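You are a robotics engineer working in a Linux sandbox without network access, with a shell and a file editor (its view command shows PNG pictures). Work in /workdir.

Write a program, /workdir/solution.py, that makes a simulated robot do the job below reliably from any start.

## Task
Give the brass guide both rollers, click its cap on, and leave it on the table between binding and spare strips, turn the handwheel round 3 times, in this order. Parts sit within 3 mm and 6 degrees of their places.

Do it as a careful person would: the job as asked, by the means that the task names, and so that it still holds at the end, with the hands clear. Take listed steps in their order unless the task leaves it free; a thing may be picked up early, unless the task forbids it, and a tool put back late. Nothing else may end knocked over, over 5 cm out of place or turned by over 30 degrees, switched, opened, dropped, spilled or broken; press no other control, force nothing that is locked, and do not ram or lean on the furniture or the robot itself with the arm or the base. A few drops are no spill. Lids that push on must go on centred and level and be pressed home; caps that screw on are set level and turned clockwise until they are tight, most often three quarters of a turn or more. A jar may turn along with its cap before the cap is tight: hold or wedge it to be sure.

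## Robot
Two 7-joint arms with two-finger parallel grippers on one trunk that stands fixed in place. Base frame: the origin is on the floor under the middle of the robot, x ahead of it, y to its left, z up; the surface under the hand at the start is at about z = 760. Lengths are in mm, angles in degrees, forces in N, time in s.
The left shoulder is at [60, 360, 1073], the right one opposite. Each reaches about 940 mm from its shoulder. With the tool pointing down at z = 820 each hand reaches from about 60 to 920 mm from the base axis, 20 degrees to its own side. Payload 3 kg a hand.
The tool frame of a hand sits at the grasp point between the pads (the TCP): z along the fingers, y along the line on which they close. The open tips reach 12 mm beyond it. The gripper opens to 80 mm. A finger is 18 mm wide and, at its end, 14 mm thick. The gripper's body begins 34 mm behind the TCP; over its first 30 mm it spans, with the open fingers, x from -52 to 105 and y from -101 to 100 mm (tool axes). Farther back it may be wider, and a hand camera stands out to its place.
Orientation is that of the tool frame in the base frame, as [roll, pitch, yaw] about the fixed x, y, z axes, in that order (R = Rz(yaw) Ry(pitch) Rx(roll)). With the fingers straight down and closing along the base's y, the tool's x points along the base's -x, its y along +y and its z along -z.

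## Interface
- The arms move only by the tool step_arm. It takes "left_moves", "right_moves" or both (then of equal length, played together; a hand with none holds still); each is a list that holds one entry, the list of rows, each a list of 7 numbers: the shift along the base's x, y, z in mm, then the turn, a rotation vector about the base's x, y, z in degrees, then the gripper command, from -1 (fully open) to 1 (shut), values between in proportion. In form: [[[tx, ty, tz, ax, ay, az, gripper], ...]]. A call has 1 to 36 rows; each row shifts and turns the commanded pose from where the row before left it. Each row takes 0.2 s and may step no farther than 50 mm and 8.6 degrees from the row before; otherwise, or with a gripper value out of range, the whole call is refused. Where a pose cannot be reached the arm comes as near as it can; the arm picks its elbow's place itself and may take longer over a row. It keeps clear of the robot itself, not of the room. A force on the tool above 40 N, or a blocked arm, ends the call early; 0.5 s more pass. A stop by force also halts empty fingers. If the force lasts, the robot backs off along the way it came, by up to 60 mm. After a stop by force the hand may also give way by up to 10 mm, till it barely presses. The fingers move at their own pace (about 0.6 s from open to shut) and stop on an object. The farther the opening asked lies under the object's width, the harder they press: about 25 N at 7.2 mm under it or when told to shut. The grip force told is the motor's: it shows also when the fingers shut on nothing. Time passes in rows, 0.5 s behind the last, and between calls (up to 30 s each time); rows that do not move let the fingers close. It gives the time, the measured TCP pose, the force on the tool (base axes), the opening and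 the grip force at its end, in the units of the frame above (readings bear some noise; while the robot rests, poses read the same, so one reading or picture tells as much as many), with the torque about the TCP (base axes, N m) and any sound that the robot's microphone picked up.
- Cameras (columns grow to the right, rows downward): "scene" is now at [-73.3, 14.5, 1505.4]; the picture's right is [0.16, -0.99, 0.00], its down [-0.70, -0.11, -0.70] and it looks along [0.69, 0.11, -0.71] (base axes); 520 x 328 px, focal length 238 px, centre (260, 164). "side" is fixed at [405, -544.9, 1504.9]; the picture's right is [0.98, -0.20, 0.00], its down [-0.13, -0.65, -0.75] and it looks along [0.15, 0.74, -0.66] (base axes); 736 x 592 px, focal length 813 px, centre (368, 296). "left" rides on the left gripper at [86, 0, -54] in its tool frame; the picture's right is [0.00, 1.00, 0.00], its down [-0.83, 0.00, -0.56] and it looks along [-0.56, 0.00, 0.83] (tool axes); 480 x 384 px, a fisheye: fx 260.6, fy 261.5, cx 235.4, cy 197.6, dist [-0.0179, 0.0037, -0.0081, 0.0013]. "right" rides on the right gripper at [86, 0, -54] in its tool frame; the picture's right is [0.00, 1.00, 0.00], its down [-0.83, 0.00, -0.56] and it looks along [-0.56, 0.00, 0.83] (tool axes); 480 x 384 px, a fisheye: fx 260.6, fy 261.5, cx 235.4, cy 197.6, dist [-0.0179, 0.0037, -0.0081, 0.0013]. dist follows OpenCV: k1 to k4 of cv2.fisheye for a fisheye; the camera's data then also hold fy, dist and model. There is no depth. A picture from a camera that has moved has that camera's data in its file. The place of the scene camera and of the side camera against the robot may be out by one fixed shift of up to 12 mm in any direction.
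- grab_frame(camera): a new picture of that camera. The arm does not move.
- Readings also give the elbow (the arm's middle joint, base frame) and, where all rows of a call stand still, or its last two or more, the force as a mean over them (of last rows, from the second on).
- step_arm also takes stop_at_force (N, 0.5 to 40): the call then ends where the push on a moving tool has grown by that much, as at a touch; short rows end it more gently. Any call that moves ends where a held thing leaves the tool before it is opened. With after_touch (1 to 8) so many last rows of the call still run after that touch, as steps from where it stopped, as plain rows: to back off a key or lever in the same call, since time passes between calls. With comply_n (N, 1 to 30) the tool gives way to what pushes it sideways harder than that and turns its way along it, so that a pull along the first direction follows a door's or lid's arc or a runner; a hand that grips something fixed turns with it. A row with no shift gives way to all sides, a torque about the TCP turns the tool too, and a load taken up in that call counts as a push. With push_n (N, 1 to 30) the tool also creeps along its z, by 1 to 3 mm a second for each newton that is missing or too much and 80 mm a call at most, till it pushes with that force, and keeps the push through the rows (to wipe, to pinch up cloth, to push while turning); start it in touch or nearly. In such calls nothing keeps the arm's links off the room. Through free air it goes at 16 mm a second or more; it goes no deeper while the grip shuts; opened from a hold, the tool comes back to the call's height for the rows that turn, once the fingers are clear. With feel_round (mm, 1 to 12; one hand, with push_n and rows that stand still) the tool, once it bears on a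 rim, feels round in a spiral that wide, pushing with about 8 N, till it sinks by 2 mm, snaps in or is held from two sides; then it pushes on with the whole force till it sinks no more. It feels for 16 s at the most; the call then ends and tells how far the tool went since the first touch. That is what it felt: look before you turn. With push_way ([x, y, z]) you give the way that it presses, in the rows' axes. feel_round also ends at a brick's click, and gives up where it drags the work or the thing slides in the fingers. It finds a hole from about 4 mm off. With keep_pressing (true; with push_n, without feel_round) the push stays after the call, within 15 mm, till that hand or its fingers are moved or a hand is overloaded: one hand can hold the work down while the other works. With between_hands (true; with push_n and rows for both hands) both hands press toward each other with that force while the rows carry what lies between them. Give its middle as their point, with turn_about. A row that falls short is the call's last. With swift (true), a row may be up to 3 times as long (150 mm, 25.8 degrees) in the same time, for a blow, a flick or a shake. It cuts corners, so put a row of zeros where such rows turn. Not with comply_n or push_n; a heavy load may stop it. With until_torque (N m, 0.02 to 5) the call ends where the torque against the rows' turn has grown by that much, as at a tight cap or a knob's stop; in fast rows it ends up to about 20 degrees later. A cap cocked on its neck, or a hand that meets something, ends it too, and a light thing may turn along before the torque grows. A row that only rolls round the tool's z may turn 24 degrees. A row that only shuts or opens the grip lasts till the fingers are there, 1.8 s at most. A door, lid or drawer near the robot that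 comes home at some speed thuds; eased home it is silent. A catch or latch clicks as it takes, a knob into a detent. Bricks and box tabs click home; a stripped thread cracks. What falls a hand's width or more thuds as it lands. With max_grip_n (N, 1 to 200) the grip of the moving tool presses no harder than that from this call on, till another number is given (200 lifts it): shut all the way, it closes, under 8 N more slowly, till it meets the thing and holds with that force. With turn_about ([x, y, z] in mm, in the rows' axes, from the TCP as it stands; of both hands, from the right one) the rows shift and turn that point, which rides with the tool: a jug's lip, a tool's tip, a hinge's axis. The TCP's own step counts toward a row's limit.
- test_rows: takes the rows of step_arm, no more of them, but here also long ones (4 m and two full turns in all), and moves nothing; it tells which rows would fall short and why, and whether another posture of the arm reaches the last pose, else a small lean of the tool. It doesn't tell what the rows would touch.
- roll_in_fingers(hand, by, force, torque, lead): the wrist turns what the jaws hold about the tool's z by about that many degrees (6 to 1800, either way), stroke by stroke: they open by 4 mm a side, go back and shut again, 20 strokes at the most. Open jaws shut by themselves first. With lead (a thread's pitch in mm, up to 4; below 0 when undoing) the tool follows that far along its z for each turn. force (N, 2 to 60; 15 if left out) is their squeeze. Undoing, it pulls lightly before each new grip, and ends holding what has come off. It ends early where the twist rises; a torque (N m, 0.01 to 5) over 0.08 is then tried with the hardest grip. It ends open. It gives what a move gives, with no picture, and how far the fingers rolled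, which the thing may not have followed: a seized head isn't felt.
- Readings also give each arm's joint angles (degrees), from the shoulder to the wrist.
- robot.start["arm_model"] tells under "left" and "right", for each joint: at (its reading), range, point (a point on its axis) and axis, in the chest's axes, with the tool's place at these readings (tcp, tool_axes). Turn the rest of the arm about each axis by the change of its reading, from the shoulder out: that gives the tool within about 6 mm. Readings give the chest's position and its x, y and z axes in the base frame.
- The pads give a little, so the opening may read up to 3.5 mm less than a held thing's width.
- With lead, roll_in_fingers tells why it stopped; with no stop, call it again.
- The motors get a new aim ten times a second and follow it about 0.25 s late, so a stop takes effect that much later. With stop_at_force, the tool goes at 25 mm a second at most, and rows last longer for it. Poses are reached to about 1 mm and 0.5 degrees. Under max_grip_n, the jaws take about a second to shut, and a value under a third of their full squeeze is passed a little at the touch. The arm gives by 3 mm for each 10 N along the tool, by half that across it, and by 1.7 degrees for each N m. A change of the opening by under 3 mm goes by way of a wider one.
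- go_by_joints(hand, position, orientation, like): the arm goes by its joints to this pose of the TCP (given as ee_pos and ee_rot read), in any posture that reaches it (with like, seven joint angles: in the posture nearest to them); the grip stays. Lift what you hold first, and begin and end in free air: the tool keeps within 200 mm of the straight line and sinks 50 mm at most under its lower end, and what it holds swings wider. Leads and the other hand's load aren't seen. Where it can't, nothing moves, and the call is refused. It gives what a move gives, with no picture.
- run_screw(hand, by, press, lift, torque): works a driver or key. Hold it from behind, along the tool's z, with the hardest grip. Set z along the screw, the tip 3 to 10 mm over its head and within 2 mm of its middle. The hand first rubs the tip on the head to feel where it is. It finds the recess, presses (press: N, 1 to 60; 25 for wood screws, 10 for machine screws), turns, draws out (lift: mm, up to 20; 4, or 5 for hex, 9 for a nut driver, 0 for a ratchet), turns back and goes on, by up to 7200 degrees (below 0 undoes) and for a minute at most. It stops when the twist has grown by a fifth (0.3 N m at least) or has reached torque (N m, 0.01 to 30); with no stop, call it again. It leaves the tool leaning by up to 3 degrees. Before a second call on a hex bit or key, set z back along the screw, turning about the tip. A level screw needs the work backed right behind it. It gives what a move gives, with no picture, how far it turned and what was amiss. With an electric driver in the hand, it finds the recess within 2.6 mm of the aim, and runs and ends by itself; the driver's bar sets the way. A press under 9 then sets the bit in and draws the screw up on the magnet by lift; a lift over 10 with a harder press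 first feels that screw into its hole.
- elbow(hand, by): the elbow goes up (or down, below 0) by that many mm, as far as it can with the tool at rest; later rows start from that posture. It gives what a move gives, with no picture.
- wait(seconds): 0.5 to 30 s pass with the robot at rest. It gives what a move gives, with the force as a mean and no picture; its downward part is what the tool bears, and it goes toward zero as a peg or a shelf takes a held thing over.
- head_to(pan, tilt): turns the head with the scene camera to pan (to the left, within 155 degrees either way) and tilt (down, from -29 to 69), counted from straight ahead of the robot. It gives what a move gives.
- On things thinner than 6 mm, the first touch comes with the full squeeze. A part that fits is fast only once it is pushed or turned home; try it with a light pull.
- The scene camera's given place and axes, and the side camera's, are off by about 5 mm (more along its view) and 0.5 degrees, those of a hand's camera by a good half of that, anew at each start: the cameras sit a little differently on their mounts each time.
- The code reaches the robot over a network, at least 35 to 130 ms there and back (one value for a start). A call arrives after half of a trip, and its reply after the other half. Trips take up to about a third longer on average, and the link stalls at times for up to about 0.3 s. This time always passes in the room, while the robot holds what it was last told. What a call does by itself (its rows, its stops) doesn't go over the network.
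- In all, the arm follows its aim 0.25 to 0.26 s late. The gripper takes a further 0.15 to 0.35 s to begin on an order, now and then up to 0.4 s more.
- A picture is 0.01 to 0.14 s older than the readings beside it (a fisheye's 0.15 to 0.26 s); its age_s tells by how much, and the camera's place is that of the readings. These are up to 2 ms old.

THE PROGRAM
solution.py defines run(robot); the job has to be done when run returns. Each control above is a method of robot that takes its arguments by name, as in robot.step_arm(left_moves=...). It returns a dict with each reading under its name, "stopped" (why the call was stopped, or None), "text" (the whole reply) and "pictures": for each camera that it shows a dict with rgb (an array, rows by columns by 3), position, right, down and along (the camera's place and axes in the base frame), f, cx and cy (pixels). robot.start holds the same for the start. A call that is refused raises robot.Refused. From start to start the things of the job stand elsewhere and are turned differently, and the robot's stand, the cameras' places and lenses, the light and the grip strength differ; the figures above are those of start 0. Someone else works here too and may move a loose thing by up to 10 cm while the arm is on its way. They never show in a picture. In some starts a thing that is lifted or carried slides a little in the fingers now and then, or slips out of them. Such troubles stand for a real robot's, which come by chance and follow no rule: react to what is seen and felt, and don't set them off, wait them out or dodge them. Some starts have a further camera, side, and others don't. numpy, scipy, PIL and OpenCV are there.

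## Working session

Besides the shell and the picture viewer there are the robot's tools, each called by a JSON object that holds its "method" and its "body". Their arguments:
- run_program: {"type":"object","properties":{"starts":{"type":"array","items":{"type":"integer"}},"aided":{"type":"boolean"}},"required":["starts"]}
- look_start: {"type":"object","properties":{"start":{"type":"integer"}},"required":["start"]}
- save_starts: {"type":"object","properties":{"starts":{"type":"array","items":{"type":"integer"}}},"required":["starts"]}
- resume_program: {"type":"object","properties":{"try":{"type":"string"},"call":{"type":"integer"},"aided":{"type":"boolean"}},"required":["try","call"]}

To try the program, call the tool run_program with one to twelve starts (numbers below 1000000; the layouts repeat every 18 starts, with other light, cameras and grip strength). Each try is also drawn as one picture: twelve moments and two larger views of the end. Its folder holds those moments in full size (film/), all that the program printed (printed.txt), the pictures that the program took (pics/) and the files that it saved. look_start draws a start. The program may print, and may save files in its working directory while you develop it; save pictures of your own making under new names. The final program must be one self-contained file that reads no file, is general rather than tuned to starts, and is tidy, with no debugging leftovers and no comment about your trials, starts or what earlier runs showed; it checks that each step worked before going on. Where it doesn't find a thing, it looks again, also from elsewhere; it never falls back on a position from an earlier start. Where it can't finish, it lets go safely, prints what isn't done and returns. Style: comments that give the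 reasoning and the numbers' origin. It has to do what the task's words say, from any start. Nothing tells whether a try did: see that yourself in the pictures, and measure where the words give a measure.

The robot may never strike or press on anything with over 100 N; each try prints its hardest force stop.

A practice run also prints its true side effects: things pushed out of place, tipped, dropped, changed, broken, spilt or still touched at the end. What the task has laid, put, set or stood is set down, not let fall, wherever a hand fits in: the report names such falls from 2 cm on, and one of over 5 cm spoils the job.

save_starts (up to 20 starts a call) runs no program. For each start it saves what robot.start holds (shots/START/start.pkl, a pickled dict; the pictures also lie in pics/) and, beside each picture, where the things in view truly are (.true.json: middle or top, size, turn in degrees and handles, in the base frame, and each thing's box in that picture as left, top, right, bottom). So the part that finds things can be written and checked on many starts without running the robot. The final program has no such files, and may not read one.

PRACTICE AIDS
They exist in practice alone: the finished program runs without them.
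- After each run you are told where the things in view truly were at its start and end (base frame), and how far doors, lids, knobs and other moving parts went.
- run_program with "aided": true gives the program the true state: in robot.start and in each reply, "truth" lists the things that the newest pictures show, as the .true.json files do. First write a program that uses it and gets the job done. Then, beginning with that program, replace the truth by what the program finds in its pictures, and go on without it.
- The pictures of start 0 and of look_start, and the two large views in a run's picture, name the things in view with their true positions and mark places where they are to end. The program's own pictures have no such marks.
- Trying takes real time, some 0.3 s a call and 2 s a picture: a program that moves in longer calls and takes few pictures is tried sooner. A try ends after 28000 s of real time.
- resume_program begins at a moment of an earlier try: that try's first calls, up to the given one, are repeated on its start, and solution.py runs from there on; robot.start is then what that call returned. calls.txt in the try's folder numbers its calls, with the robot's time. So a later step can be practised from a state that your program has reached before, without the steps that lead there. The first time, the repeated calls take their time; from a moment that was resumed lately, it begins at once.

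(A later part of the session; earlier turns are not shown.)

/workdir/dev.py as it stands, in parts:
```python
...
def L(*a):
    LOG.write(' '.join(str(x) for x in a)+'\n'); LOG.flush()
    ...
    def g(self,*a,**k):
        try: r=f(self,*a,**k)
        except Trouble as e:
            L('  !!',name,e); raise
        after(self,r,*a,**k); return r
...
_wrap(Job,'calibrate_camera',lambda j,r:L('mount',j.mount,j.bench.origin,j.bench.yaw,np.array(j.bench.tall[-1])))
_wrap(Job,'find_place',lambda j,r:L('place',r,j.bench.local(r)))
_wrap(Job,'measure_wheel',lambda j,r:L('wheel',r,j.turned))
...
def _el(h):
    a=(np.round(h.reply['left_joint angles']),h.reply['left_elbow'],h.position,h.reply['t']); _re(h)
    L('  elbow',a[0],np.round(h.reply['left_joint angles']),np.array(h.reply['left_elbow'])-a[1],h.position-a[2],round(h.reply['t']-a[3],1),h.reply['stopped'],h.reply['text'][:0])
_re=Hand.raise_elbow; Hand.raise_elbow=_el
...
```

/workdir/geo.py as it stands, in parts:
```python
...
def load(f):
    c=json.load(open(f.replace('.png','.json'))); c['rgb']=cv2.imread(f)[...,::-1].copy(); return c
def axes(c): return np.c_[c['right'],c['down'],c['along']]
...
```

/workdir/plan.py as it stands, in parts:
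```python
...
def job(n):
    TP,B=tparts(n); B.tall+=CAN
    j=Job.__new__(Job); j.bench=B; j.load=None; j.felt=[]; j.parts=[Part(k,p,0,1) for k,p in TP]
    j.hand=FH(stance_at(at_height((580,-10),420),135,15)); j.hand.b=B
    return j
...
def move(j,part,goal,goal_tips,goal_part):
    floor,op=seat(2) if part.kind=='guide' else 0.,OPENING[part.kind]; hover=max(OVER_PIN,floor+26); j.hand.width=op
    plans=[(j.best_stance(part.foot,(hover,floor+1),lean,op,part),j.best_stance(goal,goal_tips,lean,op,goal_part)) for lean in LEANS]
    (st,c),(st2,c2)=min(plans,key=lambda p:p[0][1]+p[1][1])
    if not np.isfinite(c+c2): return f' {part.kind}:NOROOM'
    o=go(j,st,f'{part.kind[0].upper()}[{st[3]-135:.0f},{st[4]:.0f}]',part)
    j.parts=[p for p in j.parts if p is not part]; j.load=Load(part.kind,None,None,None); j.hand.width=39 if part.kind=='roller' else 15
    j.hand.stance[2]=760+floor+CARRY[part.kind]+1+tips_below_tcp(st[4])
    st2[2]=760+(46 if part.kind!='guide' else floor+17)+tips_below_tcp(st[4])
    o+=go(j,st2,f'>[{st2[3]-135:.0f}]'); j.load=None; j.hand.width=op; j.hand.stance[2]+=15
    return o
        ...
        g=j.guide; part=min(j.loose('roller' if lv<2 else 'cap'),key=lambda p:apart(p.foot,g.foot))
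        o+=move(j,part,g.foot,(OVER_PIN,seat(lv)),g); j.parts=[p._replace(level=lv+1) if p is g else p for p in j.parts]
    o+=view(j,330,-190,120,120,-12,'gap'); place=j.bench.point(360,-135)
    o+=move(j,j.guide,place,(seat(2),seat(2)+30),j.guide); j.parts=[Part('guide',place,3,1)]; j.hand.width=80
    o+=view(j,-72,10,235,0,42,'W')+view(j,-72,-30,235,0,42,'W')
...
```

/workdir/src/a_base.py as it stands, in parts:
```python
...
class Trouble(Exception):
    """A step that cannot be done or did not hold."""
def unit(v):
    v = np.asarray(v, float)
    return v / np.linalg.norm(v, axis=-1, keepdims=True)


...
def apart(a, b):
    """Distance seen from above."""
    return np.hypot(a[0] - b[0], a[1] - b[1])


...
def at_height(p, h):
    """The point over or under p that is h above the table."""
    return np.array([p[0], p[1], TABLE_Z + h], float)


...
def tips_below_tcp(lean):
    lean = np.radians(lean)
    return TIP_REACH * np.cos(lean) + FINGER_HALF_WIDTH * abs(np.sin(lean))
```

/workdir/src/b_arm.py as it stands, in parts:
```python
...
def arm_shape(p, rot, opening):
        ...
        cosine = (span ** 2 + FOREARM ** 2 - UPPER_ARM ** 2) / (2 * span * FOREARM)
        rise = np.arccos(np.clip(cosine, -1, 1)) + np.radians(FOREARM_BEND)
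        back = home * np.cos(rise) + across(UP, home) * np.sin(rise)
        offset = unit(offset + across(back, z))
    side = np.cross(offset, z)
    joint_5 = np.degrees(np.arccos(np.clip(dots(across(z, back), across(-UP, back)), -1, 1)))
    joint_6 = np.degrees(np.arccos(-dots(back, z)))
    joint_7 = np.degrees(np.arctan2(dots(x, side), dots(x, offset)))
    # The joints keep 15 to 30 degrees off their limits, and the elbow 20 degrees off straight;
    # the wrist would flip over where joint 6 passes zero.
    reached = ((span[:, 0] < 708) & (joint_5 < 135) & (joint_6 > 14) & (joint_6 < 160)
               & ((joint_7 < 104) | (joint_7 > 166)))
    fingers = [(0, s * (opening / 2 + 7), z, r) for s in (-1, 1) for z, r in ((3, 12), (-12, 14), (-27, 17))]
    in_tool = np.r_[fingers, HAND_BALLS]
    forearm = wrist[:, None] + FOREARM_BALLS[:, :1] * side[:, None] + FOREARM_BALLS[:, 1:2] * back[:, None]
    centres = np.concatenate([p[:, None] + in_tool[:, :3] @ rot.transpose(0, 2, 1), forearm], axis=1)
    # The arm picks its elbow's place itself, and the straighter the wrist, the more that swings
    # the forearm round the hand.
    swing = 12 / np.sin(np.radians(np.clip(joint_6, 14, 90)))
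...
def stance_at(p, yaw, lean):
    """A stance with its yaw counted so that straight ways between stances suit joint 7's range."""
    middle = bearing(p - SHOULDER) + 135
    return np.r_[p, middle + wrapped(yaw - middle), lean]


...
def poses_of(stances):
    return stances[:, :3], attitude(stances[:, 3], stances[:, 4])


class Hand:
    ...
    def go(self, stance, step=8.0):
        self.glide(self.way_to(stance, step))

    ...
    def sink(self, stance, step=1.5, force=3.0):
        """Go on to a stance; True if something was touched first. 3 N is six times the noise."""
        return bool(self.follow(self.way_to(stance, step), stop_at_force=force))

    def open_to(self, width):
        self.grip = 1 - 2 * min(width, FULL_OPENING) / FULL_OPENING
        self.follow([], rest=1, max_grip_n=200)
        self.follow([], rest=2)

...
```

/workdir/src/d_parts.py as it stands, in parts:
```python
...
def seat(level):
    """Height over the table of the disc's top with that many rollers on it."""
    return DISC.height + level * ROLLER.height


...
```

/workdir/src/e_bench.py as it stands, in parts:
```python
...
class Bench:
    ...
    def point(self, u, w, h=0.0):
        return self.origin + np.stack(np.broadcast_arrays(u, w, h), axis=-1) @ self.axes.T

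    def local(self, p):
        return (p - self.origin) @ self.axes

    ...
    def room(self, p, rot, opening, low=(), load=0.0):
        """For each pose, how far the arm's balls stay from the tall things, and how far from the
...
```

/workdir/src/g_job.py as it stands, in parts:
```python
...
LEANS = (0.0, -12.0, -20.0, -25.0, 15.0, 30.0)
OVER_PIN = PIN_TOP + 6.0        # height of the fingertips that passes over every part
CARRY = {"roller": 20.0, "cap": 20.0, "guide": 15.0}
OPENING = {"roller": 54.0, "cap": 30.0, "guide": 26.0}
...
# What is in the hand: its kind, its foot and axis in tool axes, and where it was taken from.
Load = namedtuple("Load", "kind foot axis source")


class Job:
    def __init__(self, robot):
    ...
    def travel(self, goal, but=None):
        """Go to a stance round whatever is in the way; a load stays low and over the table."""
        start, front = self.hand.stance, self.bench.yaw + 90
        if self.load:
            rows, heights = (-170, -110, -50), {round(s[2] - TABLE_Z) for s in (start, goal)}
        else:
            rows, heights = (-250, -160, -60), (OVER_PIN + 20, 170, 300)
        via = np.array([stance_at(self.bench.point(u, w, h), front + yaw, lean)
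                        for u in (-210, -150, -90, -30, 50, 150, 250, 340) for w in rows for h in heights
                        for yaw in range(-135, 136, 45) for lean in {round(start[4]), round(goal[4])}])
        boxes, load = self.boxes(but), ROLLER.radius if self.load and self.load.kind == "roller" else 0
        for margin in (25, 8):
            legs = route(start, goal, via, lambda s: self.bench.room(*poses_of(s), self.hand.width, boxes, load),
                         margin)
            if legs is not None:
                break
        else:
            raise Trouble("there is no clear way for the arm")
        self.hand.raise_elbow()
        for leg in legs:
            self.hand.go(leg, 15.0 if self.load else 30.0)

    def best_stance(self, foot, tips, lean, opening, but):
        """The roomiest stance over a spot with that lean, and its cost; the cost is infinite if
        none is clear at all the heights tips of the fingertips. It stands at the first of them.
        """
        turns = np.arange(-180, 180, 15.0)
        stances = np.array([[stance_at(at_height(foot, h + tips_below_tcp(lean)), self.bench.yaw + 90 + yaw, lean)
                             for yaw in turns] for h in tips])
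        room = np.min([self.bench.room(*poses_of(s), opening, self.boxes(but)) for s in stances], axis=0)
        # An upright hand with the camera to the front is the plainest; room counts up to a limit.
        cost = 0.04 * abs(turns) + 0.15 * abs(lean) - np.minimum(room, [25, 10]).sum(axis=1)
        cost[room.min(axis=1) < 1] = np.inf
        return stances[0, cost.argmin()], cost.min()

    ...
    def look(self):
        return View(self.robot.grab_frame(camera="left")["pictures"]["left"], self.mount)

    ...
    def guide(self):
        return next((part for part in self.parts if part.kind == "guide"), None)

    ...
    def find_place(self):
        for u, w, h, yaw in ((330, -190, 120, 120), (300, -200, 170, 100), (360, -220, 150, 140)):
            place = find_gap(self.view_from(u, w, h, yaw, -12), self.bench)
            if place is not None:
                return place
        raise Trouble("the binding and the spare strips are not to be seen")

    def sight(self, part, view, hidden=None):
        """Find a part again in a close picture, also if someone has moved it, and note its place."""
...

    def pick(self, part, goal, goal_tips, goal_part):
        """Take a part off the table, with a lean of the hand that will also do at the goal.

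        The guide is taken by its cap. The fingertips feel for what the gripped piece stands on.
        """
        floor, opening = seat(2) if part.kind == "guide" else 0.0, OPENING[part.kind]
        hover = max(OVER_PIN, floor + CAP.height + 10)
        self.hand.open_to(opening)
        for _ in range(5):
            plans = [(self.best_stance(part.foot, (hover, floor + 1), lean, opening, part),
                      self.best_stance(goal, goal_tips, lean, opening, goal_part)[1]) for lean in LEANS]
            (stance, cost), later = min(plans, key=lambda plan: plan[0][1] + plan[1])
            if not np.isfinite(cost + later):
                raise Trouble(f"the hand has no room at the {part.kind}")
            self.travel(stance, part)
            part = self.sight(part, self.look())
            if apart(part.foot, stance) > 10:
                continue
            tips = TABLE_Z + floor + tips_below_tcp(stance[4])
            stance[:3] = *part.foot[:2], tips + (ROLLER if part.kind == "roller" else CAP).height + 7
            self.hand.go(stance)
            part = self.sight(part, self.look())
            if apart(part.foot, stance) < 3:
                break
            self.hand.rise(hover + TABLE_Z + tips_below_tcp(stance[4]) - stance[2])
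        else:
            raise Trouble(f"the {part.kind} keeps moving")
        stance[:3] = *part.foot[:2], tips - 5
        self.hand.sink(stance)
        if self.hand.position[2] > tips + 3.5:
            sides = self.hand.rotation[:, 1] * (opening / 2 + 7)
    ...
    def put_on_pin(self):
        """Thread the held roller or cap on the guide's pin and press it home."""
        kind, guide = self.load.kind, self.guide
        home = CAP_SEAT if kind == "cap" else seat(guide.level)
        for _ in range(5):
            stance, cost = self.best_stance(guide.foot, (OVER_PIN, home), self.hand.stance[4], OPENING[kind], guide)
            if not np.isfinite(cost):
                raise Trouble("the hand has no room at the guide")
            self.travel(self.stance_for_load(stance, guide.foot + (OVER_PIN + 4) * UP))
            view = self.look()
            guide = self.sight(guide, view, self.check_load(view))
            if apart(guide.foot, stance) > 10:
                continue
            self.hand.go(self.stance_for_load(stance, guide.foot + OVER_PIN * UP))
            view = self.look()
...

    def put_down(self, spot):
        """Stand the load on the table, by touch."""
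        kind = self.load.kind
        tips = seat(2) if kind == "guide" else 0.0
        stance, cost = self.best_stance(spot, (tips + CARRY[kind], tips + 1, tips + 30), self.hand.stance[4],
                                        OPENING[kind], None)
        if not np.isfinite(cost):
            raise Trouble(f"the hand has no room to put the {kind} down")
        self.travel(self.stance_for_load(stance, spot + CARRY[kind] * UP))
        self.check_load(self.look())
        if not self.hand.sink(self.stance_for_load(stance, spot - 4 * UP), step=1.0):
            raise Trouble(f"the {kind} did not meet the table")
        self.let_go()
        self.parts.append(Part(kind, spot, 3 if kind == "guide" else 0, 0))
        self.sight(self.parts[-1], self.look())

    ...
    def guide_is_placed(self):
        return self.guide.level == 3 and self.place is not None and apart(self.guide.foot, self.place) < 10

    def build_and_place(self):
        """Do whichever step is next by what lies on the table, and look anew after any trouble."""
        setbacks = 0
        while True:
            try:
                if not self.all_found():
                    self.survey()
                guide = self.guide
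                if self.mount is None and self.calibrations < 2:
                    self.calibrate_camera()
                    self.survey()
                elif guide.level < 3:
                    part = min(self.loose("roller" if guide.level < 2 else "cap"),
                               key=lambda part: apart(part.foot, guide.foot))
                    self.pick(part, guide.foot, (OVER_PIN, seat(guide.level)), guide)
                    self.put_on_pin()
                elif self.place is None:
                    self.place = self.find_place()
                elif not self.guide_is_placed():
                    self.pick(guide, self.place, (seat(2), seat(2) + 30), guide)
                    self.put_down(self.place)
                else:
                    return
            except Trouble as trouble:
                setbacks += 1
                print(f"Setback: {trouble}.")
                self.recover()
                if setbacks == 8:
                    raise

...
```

```bash
cd /workdir && python3 - <<'E'
p='src/g_job.py'; s=open(p).read()
s=s.replace("for lean in {round(start[4]), round(goal[4])}])","for lean in {round(start[4]), round(goal[4]), 0}])")
s=s.replace("cost = 0.04 * abs(turns) + 0.15 * abs(lean) - np.minimum(room, [25, 10]).sum(axis=1)","cost = 0.04 * abs(turns) + 0.3 * abs(lean) - np.minimum(room, [20, 10]) @ [0.7, 1]")
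s=s.replace('CARRY = {"roller": 20.0, "cap": 20.0, "guide": 15.0}','CARRY = {"roller": 20.0, "cap": 20.0, "guide": 20.0}')
open(p,'w').write(s)
E
cat > t14.py <<'E'
from plan import *
np.set_printoptions(precision=0,suppress=True,linewidth=220)
for n in (9,1):
  j=job(n); print(j.bench.origin,j.bench.local(j.guide.foot))
  for name,foot,tips in (('G',j.guide.foot,(26,51)),('T',j.bench.point(360,-135),(26,55))):
    for lean in (15,0,-12,-20,-25,-32):
        turns=np.arange(-60,61,7.5)
        r=np.min([j.bench.room(*poses_of(np.array([stance_at(at_height(foot,h+tips_below_tcp(lean)),135+y,lean) for y in turns])),26) for h in tips],axis=0)
        print(name,lean,np.where(r[:,1]<0,np.nan,r[:,0]))
E
python3 t14.py
```

```text
[767. -18. 760.] [  78. -135.    0.]
G 15 [-40. -40. -39. -37. -34. -33. -36. -37. -38. -37. -36. -33. -31. -37. -39. -40. -40.]
G 0 [-31. -30. -25. -18. -10.  -8.  -9.  -8.  -8.  -9.  -8.  -9.  -8.  -8. -18. -27. -35.]
G -12 [-29. -23. -16.  -7.   2.   3.   3.   4.   4.   4.   5.   4.   3.   3.  -5. -15. -24.]
G -20 [-24. -17.  -9.   0.   9.  11.  12.  13.  13.  13.  nan  nan  nan  nan   3.  -7. -16.]
G -25 [-20. -13.  -4.   5.  14.  16.  18.  19.  19.  nan  nan  nan  nan  nan  nan  -2. -12.]
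G -32 [-15.  -7.   2.  11.  20.  24.  25.  27.  nan  nan  nan  nan  nan  nan  nan  nan  -5.]
T 15 [nan nan nan nan nan nan nan nan nan nan nan nan nan nan nan nan nan]
T 0 [nan nan nan nan nan nan nan nan nan nan nan nan nan nan nan nan nan]
T -12 [nan nan nan nan nan nan nan nan nan nan nan nan nan nan nan nan nan]
T -20 [nan nan nan nan nan nan nan nan nan nan nan nan nan nan nan nan nan]
T -25 [nan nan nan nan nan nan nan nan nan nan nan nan nan nan nan nan nan]
T -32 [nan nan nan nan nan nan nan nan nan nan 34. 32. 31. 29. 22. 13.  5.]
[732. -53. 760.] [  49. -128.    0.]
G 15 [-35. -38. -44. -44. -41. -37. -43. -44. -45. -44. -43. -40. -36. -32. -26. -28. -36.]
G 0 [-35. -35. -33. -30. -26. -18.  -9.  -5.  -6.  -5.  -6.  -6.  -5.  -5.  -6.  -7. -12.]
G -12 [-35. -30. -30. -25. -16.  -7.   3.   5.   7.   6.   6.   6.   5.   4.   3.   2.  -4.]
G -20 [-33. -32. -28. -20. -10.   0.  10.  13.  nan  nan  nan  nan  nan  nan   9.   7.   3.]
G -25 [-35. -33. -26. -16.  -6.   5.  15.  nan  nan  nan  nan  nan  nan  nan  nan  11.   7.]
G -32 [-35. -31. -21. -11.   0.  11.  21.  nan  nan  nan  nan  nan  nan  nan  nan  17.  14.]
T 15 [nan nan nan nan nan nan nan nan nan nan nan nan nan nan nan nan nan]
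T 0 [nan nan nan nan nan nan nan nan nan nan nan nan nan nan nan nan nan]
T -12 [nan nan nan nan nan nan nan nan nan nan nan nan nan nan nan nan nan]
T -20 [nan nan nan nan nan nan nan nan 21. 21. 20. 19. 18. 18. 13.  5. -2.]
T -25 [nan nan nan nan nan nan nan 27. 26. 27. 26. 24. 23. 22. 17.  8.  1.]
T -32 [nan nan nan nan nan nan 33. 35. 35. 35. 34. 32. 31. nan nan 13.  5.]
```

```bash
cd /workdir && python3 - <<'E'
p='src/b_arm.py'; s=open(p).read()
s=s.replace("span[:, 0] < 708","span[:, 0] < 711").replace("the elbow 20 degrees off straight","the elbow 17 degrees off straight")
open(p,'w').write(s)
p='src/g_job.py'; s=open(p).read()
a=s.index('    def pick(self'); b=s.index('            self.travel(stance, part)')
s=s[:a]+'''    def stance_at_goal(self, goal, kind, lean):
        """The best stance at any of a goal's spots, its cost and that spot; later spots cost more."""
        options = [(*self.best_stance(spot, goal.tips, lean, OPENING[kind], goal.part), spot) for spot in goal.spots]
        return min(((stance, cost + 4 * k, spot) for k, (stance, cost, spot) in enumerate(options)),
                   key=lambda option: option[1])

    def pick(self, part, goal):
        """Take a part off the table, with a lean of the hand that will also do at the goal.

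        The guide is taken by its cap. The fingertips feel for what the gripped piece stands on.
        """
        floor, opening = seat(2) if part.kind == "guide" else 0.0, OPENING[part.kind]
        hover = max(OVER_PIN, floor + CAP.height + 10)
        self.hand.open_to(opening)
        for _ in range(5):
            plans = [(self.best_stance(part.foot, (hover, floor + 1), lean, opening, part),
                      self.stance_at_goal(goal, part.kind, lean)[1]) for lean in LEANS]
            (stance, cost), later = min(plans, key=lambda plan: plan[0][1] + plan[1])
            if not np.isfinite(cost + later):
                raise Trouble(f"the hand has no room at the {part.kind}")
'''+s[b:]
s=s.replace('''            self.hand.go(stance)
            part = self.sight(part, self.look())
            if apart(part.foot, stance) < 3:''','''            self.hand.sink(stance, step=4.0)
            part = self.sight(part, self.look())
            if apart(part.foot, stance) < 3:''')
a=s.index('    def put_down(self'); b=s.index('        if not np.isfinite(cost):',a)
s=s[:a]+'''    def put_down(self, goal):
        """Stand the load on the table, by touch."""
        kind = self.load.kind
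        stance, cost, spot = self.stance_at_goal(goal, kind, self.hand.stance[4])
'''+s[b:]
s=s.replace('''        return self.guide.level == 3 and self.place is not None and apart(self.guide.foot, self.place) < 10
''','''        return min(apart(self.guide.foot, spot) for spot in self.place.spots) < 6
''')
s=s.replace("self.pick(part, guide.foot, (OVER_PIN, seat(guide.level)), guide)","self.pick(part, Goal([guide.foot], (OVER_PIN, seat(guide.level)), guide))")
s=s.replace("self.pick(guide, self.place, (seat(2), seat(2) + 30), guide)","self.pick(guide, self.place._replace(part=guide))")
s=s.replace('''            if place is not None:
                return place
''','''            if place is not None:
                # At the end of the arm's reach, a spot up to 24 mm nearer is still well in the gap.
                nearer = -unit(self.bench.axes[:, 0] + 1.5 * self.bench.axes[:, 1])
                return Goal([place + by * nearer for by in (0, 8, 16, 24)], (seat(2), seat(2) + 30), None)
''')
s=s.replace('''Load = namedtuple("Load", "kind foot axis source")
''','''Load = namedtuple("Load", "kind foot axis source")
# Where a load is to go: spots that will do, heights of the fingertips there, and the part there.
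Goal = namedtuple("Goal", "spots tips part")
''')
open(p,'w').write(s)
p='dev.py'; s=open(p).read()
s=s.replace("L('place',r,j.bench.local(r))","L('place',r.spots[0],j.bench.local(r.spots[0]))")
s=s.replace("    L('  elbow',","    if np.linalg.norm(np.array(h.reply['left_elbow'])-a[1])>5: L('  elbow',")
open(p,'w').write(s)
p='plan.py'; s=open(p).read()
s=s.replace("j.best_stance(goal,goal_tips,lean,op,goal_part)) for","j.stance_at_goal(Goal(goal,goal_tips,goal_part),part.kind,lean)) for").replace("(st,c),(st2,c2)=","(st,c),(st2,c2,sp)=").replace("move(j,part,g.foot,","move(j,part,[g.foot],").replace("move(j,j.guide,place,","move(j,j.guide,[place-k*unit(j.bench.axes[:,0]+1.5*j.bench.axes[:,1]) for k in (0,8,16,24)],").replace("f'>[{st2[3]-135:.0f}]'","f'>[{st2[3]-135:.0f}'+(f' off{apart(sp,goal[0]):.0f}' if apart(sp,goal[0]) else '')+']'")
open(p,'w').write(s)
E
(python3 plan.py 0 1 2 3 4 5 6 7 8 > /tmp/a.txt & python3 plan.py 9 10 11 12 13 14 15 16 17 > /tmp/b.txt; wait); cat /tmp/a.txt /tmp/b.txt
```

```text
 0 S71 R[-30,-12]26 >[15]7 R[-45,-12]14 >[15]7 C[45,-12]16'' >[15]7' gap12' G[-15,-25]19 >[0]19' W27'' W44 pre8' arc130 5
 1 S92 R[0,-12]54 >[0]7' R[-15,-12]13 >[0]7 C[0,-12]13' >[0]7' gap10 G[-15,-25]15 >[0]18' W27'' W44 pre8' arc130 5
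 2 S71 R[-30,-20]32 >[-15]19' R[-45,-20]28' >[-15]19' C[-15,-12]25'' >[0]10' gap18 G[-15,-20]20 >[0]20' W21'' W44 pre8' arc130 5
 3 S67 R[-30,0]37 >[0]25' R[0,0]28 >[0]25 C[60,-12]24'' >[-15]27'' gap36 G[0,0]25' >[0 off24]20'' W21'' W44 pre8' arc130 5
 4 S67 R[-15,0]34 >[0]14' R[0,0]18 >[0]14 C[0,0]19' >[0]14' gap20' G[-15,-12]22' >[0 off8]21' W19'' W44 pre8' arc130 5
 5 S67 R[-30,0]32 >[45]34' R[30,0]26' >[0]25' C[75,-25]5' >[-30]18''' gap36 G[0,0]33 >[0 off24]20'' W21'' W44 pre8' arc130 5
 6 S92 R[-30,0]31 >[30]29' R[0,0]42 >[0]37 C[-15,0]17'' >[0]30'' gap29 G[-15,-20]39 >[0]22 W21'' W44 pre8' arc130 5
 7 S74 R[-30,-12]25 >[0]20' R[0,0]27' >[0]7' C[-30,-12]11' >[0]20' gap26 G[0,-20]31 >[15]22 W21'' W44 pre8' arc130 5
 8 S71 R[-30,-12]45 >[0]15 R[0,0]20 >[0]2 C[0,-12]7'' >[0]15'' gap21 G[-15,-20]24 >[0]22' W21'' W44 pre8' arc130 5
 9 S99 R[-30,-20]37 >[0]14 R[-30,-20]21 >[0]14 C[-15,-20]20' >[0]14' gap22 G[0,-25]21 >[45]21' W18'' W44 pre8' arc130 5
10 S50 R[-45,0]36 >[15]32' R[0,0]39 >[0]33 C[0,0]30' >[0]33' gap25 G[0,0]32' >[0 off24]20'' W21'' W44 pre8' arc130 5
11 S71 R[60,-20]31 >[-15]7'' R[-45,-20]17' >[-15]7' C[-45,-20]18' >[-15]7' gap16 G[-15,-25]14 >[0]14' W27'' W44 pre8' arc130 5
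12 S67 R[0,0]70 >[0]11 R[0,0]13' >[0]11' C[45,0]13'' >[0]11'' gap15 G[0,-12]25 >[0 off8]21' W19'' W44 pre8' arc130 5
13 S50 R[75,-12]55 >[0]3' R[-45,-20]10' >[-15]11' C[45,-20]20' >[-15]11'' gap20 G[-15,-20]13 >[0]13' W21'' W44 pre8' arc130 5
14 S50 R[15,0]71 >[0]16' R[0,0]19 >[0]16 C[75,-20]6'' >[75]10'' gap11' G[-15,-12]22 >[0 off8]21'' W19'' W44 pre8' arc130 5
15 S61 R[-30,-12]23 >[0]17' R[0,0]22' >[0]4 C[15,-12]9'' >[0]17' gap24 G[-15,-20]27 >[0]22' W21'' W44 pre8' arc130 5
16 S79 R[-30,0]46 >[45]48'' R[0,0]56 >[0]50 C[75,-12]18' >[-15]22' gap43 G[0,-12]44 >[15 off8]21' W19'' W44 pre8' arc130 5
17 S45 R[0,0]42 >[0]3' R[0,0]8 >[0]3 C[0,0]8' >[0]3' gap7 G[-15,-20]24 >[0]22' W21'' W44 pre8' arc125 5
```

```bash
cd /workdir; ls; wc -l src/*.py dev.py; cat src/a_base.py src/b_arm.py
```

```text
chain.py
dev.py
e1.py
e2.py
e3.py
e4.py
e5.py
e6.py
e7.py
e8.py
e9.py
geo.py
kin0.py
m1.py
mont.py
old
pics
plan.py
runs
shots
show.py
solution.py
src
start0
summ.py
t1.py
t10.py
t11.py
t12.py
t13.py
t14.py
t2.py
t3.py
t4.py
t5.py
t6.py
t7.py
t8.py
t9.py
v
vis0.py
w0.py
xlib.py
  100 src/a_base.py
  165 src/b_arm.py
   71 src/c_view.py
  139 src/d_parts.py
  159 src/e_bench.py
  158 src/f_find.py
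  438 src/g_job.py
   55 dev.py
 1285 total
"""Assemble the roller guide, stand it between binding and spare strips, turn the handwheel.

The left hand does all the work and its camera all the measuring; the right hand keeps out of
the way. Lengths are in mm, angles in degrees, forces in N.

The bench frame (u, w, h) lies on the table top under the middle of the handwheel: u runs along
the machine toward the needle, w toward the back of the table, h up.

A stance is a pose of the hand that closes level, as (x, y, z, yaw, lean): see attitude().
"""
import heapq
import itertools
from collections import namedtuple

import cv2
import numpy as np
from scipy.ndimage import gaussian_filter1d, map_coordinates, maximum_filter1d
from scipy.optimize import least_squares
from scipy.spatial.transform import Rotation

UP = np.array([0.0, 0.0, 1.0])

# The robot, from its description.
TABLE_Z = 760.0
SHOULDER = np.array([60.0, 360.0, 1073.0])
FULL_OPENING = 80.0
TIP_REACH = 12.0
FINGER_HALF_WIDTH = 9.0
ROWS_PER_CALL = 36


class Trouble(Exception):
    """A step that cannot be done or did not hold."""


def unit(v):
    v = np.asarray(v, float)
    return v / np.linalg.norm(v, axis=-1, keepdims=True)


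def dots(a, b):
    return np.sum(a * b, axis=-1)


def across(v, axis):
    """The direction of the part of v that is square to an axis."""
    return unit(v - axis * dots(v, axis)[..., None] + 1e-9)


def turn(vector):
    return Rotation.from_rotvec(vector, degrees=True).as_matrix()


def turn_between(start, end):
    return Rotation.from_matrix(end @ start.T).as_rotvec(degrees=True)


def heading(angle):
    angle = np.radians(angle)
    return np.stack([np.cos(angle), np.sin(angle), 0 * angle], axis=-1)


def bearing(v):
    return np.degrees(np.arctan2(v[1], v[0]))


def wrapped(angle):
    return (angle + 180) % 360 - 180


def apart(a, b):
    """Distance seen from above."""
    return np.hypot(a[0] - b[0], a[1] - b[1])


def tamed(misses, scale):
    """Misses for a least-squares fit in which those far beyond scale hardly count (Cauchy)."""
    return np.sign(misses) * scale * np.sqrt(np.log1p((misses / scale) ** 2))


def at_height(p, h):
    """The point over or under p that is h above the table."""
    return np.array([p[0], p[1], TABLE_Z + h], float)


def attitude(yaw, lean):
    """Tool axes with the fingers down, closing level, and the camera toward the bearing yaw.

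    A positive lean tips the wrist away from the camera's side, which raises the camera.
    """
    out, lean = heading(yaw), np.radians(lean)[..., None]
    x, z = np.cos(lean) * out + np.sin(lean) * UP, np.sin(lean) * out - np.cos(lean) * UP
    return np.stack([x, np.cross(z, x), z], axis=-1)


def tips_below_tcp(lean):
    lean = np.radians(lean)
    return TIP_REACH * np.cos(lean) + FINGER_HALF_WIDTH * abs(np.sin(lean))


# ------------------------------------------------------------------------------------- the arm

# Balls (x, y, z, radius) in tool axes round the gripper's body, its round middle (52 mm in radius
# from z = -44 on, measured by touch), the last two links and the camera with its stalk (measured
# in pictures). They have 8 mm to spare for the errors of servo and bench frame.
HAND_BALLS = np.array([(0, y, z, 35) for y in (-76, -40, 40, 76) for z in (-60, -85)]
                      + [(*(36 * heading(a)[:2]), -57, 25) for a in (-45, 0, 45, 135, 160, 180, 200, 225)]
                      + [(0, 0, -88, 60), (0, 0, -115, 60), (0, 0, -150, 54), (0, 50, -125, 44),
                         (0, -50, -125, 44), (0, 0, -200, 58), (0, 0, -243, 58), (92, 0, -64, 32)], float)
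# The forearm passes the wrist on one side: (sideways, toward the elbow, radius).
FOREARM_BALLS = np.array([(0, 0, 56), (80, 0, 52), (85, 70, 45), (60, 140, 48), (30, 200, 58),
                          (0, 280, 60)], float)
# Links, from arm_model: the forearm's axis is 12.1 degrees off the line from wrist to elbow.
UPPER_ARM, FOREARM, FOREARM_BEND, WRIST_OFFSET, HAND_LENGTH = 326.5, 392.8, 12.1, 88.0, 207.0


def arm_shape(p, rot, opening):
    """Balls round the left arm for many poses at once, elbow up, and which poses it reaches.

    The six balls of the fingers come first.
    """
    x, z = rot[..., 0], rot[..., 2]
    hub = p - HAND_LENGTH * z
    offset = across(SHOULDER - hub, z)
    # The wrist's offset points along the forearm, which in turn depends on the wrist's place.
    for _ in range(8):
        wrist = hub + WRIST_OFFSET * offset
        span = np.linalg.norm(SHOULDER - wrist, axis=-1, keepdims=True)
        home = (SHOULDER - wrist) / span
        cosine = (span ** 2 + FOREARM ** 2 - UPPER_ARM ** 2) / (2 * span * FOREARM)
        rise = np.arccos(np.clip(cosine, -1, 1)) + np.radians(FOREARM_BEND)
        back = home * np.cos(rise) + across(UP, home) * np.sin(rise)
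        offset = unit(offset + across(back, z))
    side = np.cross(offset, z)
    joint_5 = np.degrees(np.arccos(np.clip(dots(across(z, back), across(-UP, back)), -1, 1)))
    joint_6 = np.degrees(np.arccos(-dots(back, z)))
    joint_7 = np.degrees(np.arctan2(dots(x, side), dots(x, offset)))
    # The joints keep 15 to 30 degrees off their limits, and the elbow 17 degrees off straight;
    # the wrist would flip over where joint 6 passes zero.
    reached = ((span[:, 0] < 711) & (joint_5 < 135) & (joint_6 > 14) & (joint_6 < 160)
               & ((joint_7 < 104) | (joint_7 > 166)))
    fingers = [(0, s * (opening / 2 + 7), z, r) for s in (-1, 1) for z, r in ((3, 12), (-12, 14), (-27, 17))]
    in_tool = np.r_[fingers, HAND_BALLS]
    forearm = wrist[:, None] + FOREARM_BALLS[:, :1] * side[:, None] + FOREARM_BALLS[:, 1:2] * back[:, None]
    centres = np.concatenate([p[:, None] + in_tool[:, :3] @ rot.transpose(0, 2, 1), forearm], axis=1)
    # The arm picks its elbow's place itself, and the straighter the wrist, the more that swings
    # the forearm round the hand.
    swing = 12 / np.sin(np.radians(np.clip(joint_6, 14, 90)))
    radii = np.c_[np.tile(in_tool[:, 3], (len(p), 1)), FOREARM_BALLS[:, 2] + swing[:, None]]
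    return centres, radii, reached


def stance_at(p, yaw, lean):
    """A stance with its yaw counted so that straight ways between stances suit joint 7's range."""
    middle = bearing(p - SHOULDER) + 135
    return np.r_[p, middle + wrapped(yaw - middle), lean]


def stances_between(start, end, step):
    """Stances on the straight way, at most step mm and 6 degrees apart, without the first."""
    way = end - start
    n = int(np.ceil(max(1, np.linalg.norm(way[:3]) / step, np.linalg.norm(way[3:]) / 6)))
    return start + way * np.arange(1, n + 1)[:, None] / n


def poses_of(stances):
    return stances[:, :3], attitude(stances[:, 3], stances[:, 4])


class Hand:
    """The left hand: absolute moves on top of step_arm's relative rows.

    aim is the pose last asked for, and sent is what the rows so far add up to.
    """

    def __init__(self, robot):
        self.robot = robot
        self.grip = -1.0
        self.heard = ""
        self.take(robot.start)
        self.aim = self.sent = self.position, self.rotation

    def take(self, reply):
        self.reply = reply
        self.position = np.array(reply["left_ee_pos"], float)
        self.rotation = Rotation.from_euler("xyz", reply["left_ee_rot"], degrees=True).as_matrix()
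        self.width = reply["left_width"]
        self.force = np.array(reply.get("left_mean force", reply["left_force"]), float)
        self.heard += " ".join(line for line in reply["text"].splitlines() if line.startswith("heard"))

    @property
    def stance(self):
        p, (x, y, z) = self.aim[0], self.aim[1].T
        return stance_at(p, bearing(y) + 90, np.degrees(np.arctan2(x[2], -z[2])))

    def follow(self, poses, rest=0, **options):
        """Go through poses, one a row, then stand for some rows. Tells why it stopped, if it did."""
        poses = list(poses)
        poses += [poses[-1] if poses else self.aim] * rest
        for first in range(0, len(poses), ROWS_PER_CALL):
            rows = []
            for pose in poses[first:first + ROWS_PER_CALL]:
                # The robot takes rows to a tenth, so what is rounded off goes into the next row.
                row = np.zeros(6) if pose is self.aim else np.round(
                    np.r_[pose[0] - self.sent[0], turn_between(self.sent[1], pose[1])], 1)
                self.aim, self.sent = pose, (self.sent[0] + row[:3], turn(row[3:]) @ self.sent[1])
                rows.append([*row.tolist(), self.grip])
            self.take(self.robot.step_arm(left_moves=[rows], **options))
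            stopped = self.reply["stopped"]
            # The servo errs by 3 mm and half a degree; much more means that rows fell short.
            if "push_n" not in options and (np.linalg.norm(self.position - self.sent[0]) > 9 or
                                            np.linalg.norm(turn_between(self.rotation, self.sent[1])) > 3):
                stopped = stopped or "the arm fell short"
            if stopped or "push_n" in options:
                self.aim = self.sent = self.position, self.rotation
                return stopped
        return None

    def glide(self, poses, rest=2):
        """Follow poses in free air."""
        stopped = self.follow(poses, rest)
        if stopped:
            raise Trouble(stopped)
        # The servo misses by half a mm at random, and the commanded pose is not told after a
        # stop. Taking over a third of each miss removes what lasts and adds little of the rest.
        p, rot = self.sent
        self.sent = p + (self.position - p) / 3, turn(turn_between(rot, self.rotation) / 3) @ rot

    def raise_elbow(self):
        """The elbow drifts sideways from move to move, but arm_shape counts on its being up."""
        try:
            self.take(self.robot.elbow(hand="left", by=150))
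        except self.robot.Refused:
            pass

    def way_to(self, stance, step):
        return zip(*poses_of(stances_between(self.stance, stance, step)))

    def go(self, stance, step=8.0):
        self.glide(self.way_to(stance, step))

    def rise(self, by):
        self.go(self.stance + [0, 0, by, 0, 0])

    def sink(self, stance, step=1.5, force=3.0):
        """Go on to a stance; True if something was touched first. 3 N is six times the noise."""
        return bool(self.follow(self.way_to(stance, step), stop_at_force=force))

    def open_to(self, width):
        self.grip = 1 - 2 * min(width, FULL_OPENING) / FULL_OPENING
        self.follow([], rest=1, max_grip_n=200)
        self.follow([], rest=2)

    def shut(self, force):
        self.grip = 1.0
        self.follow([], rest=1, max_grip_n=force)
        self.follow([], rest=3)

    def fingers(self):
        """The corners of each finger."""
        return [self.position + np.array([(x, side * (self.width / 2 + y), z) for x in (-9, 9)
                                          for y, z in ((0, 12), (14, 12), (0, -34), (24, -34))]) @ self.rotation.T
                for side in (-1, 1)]
```

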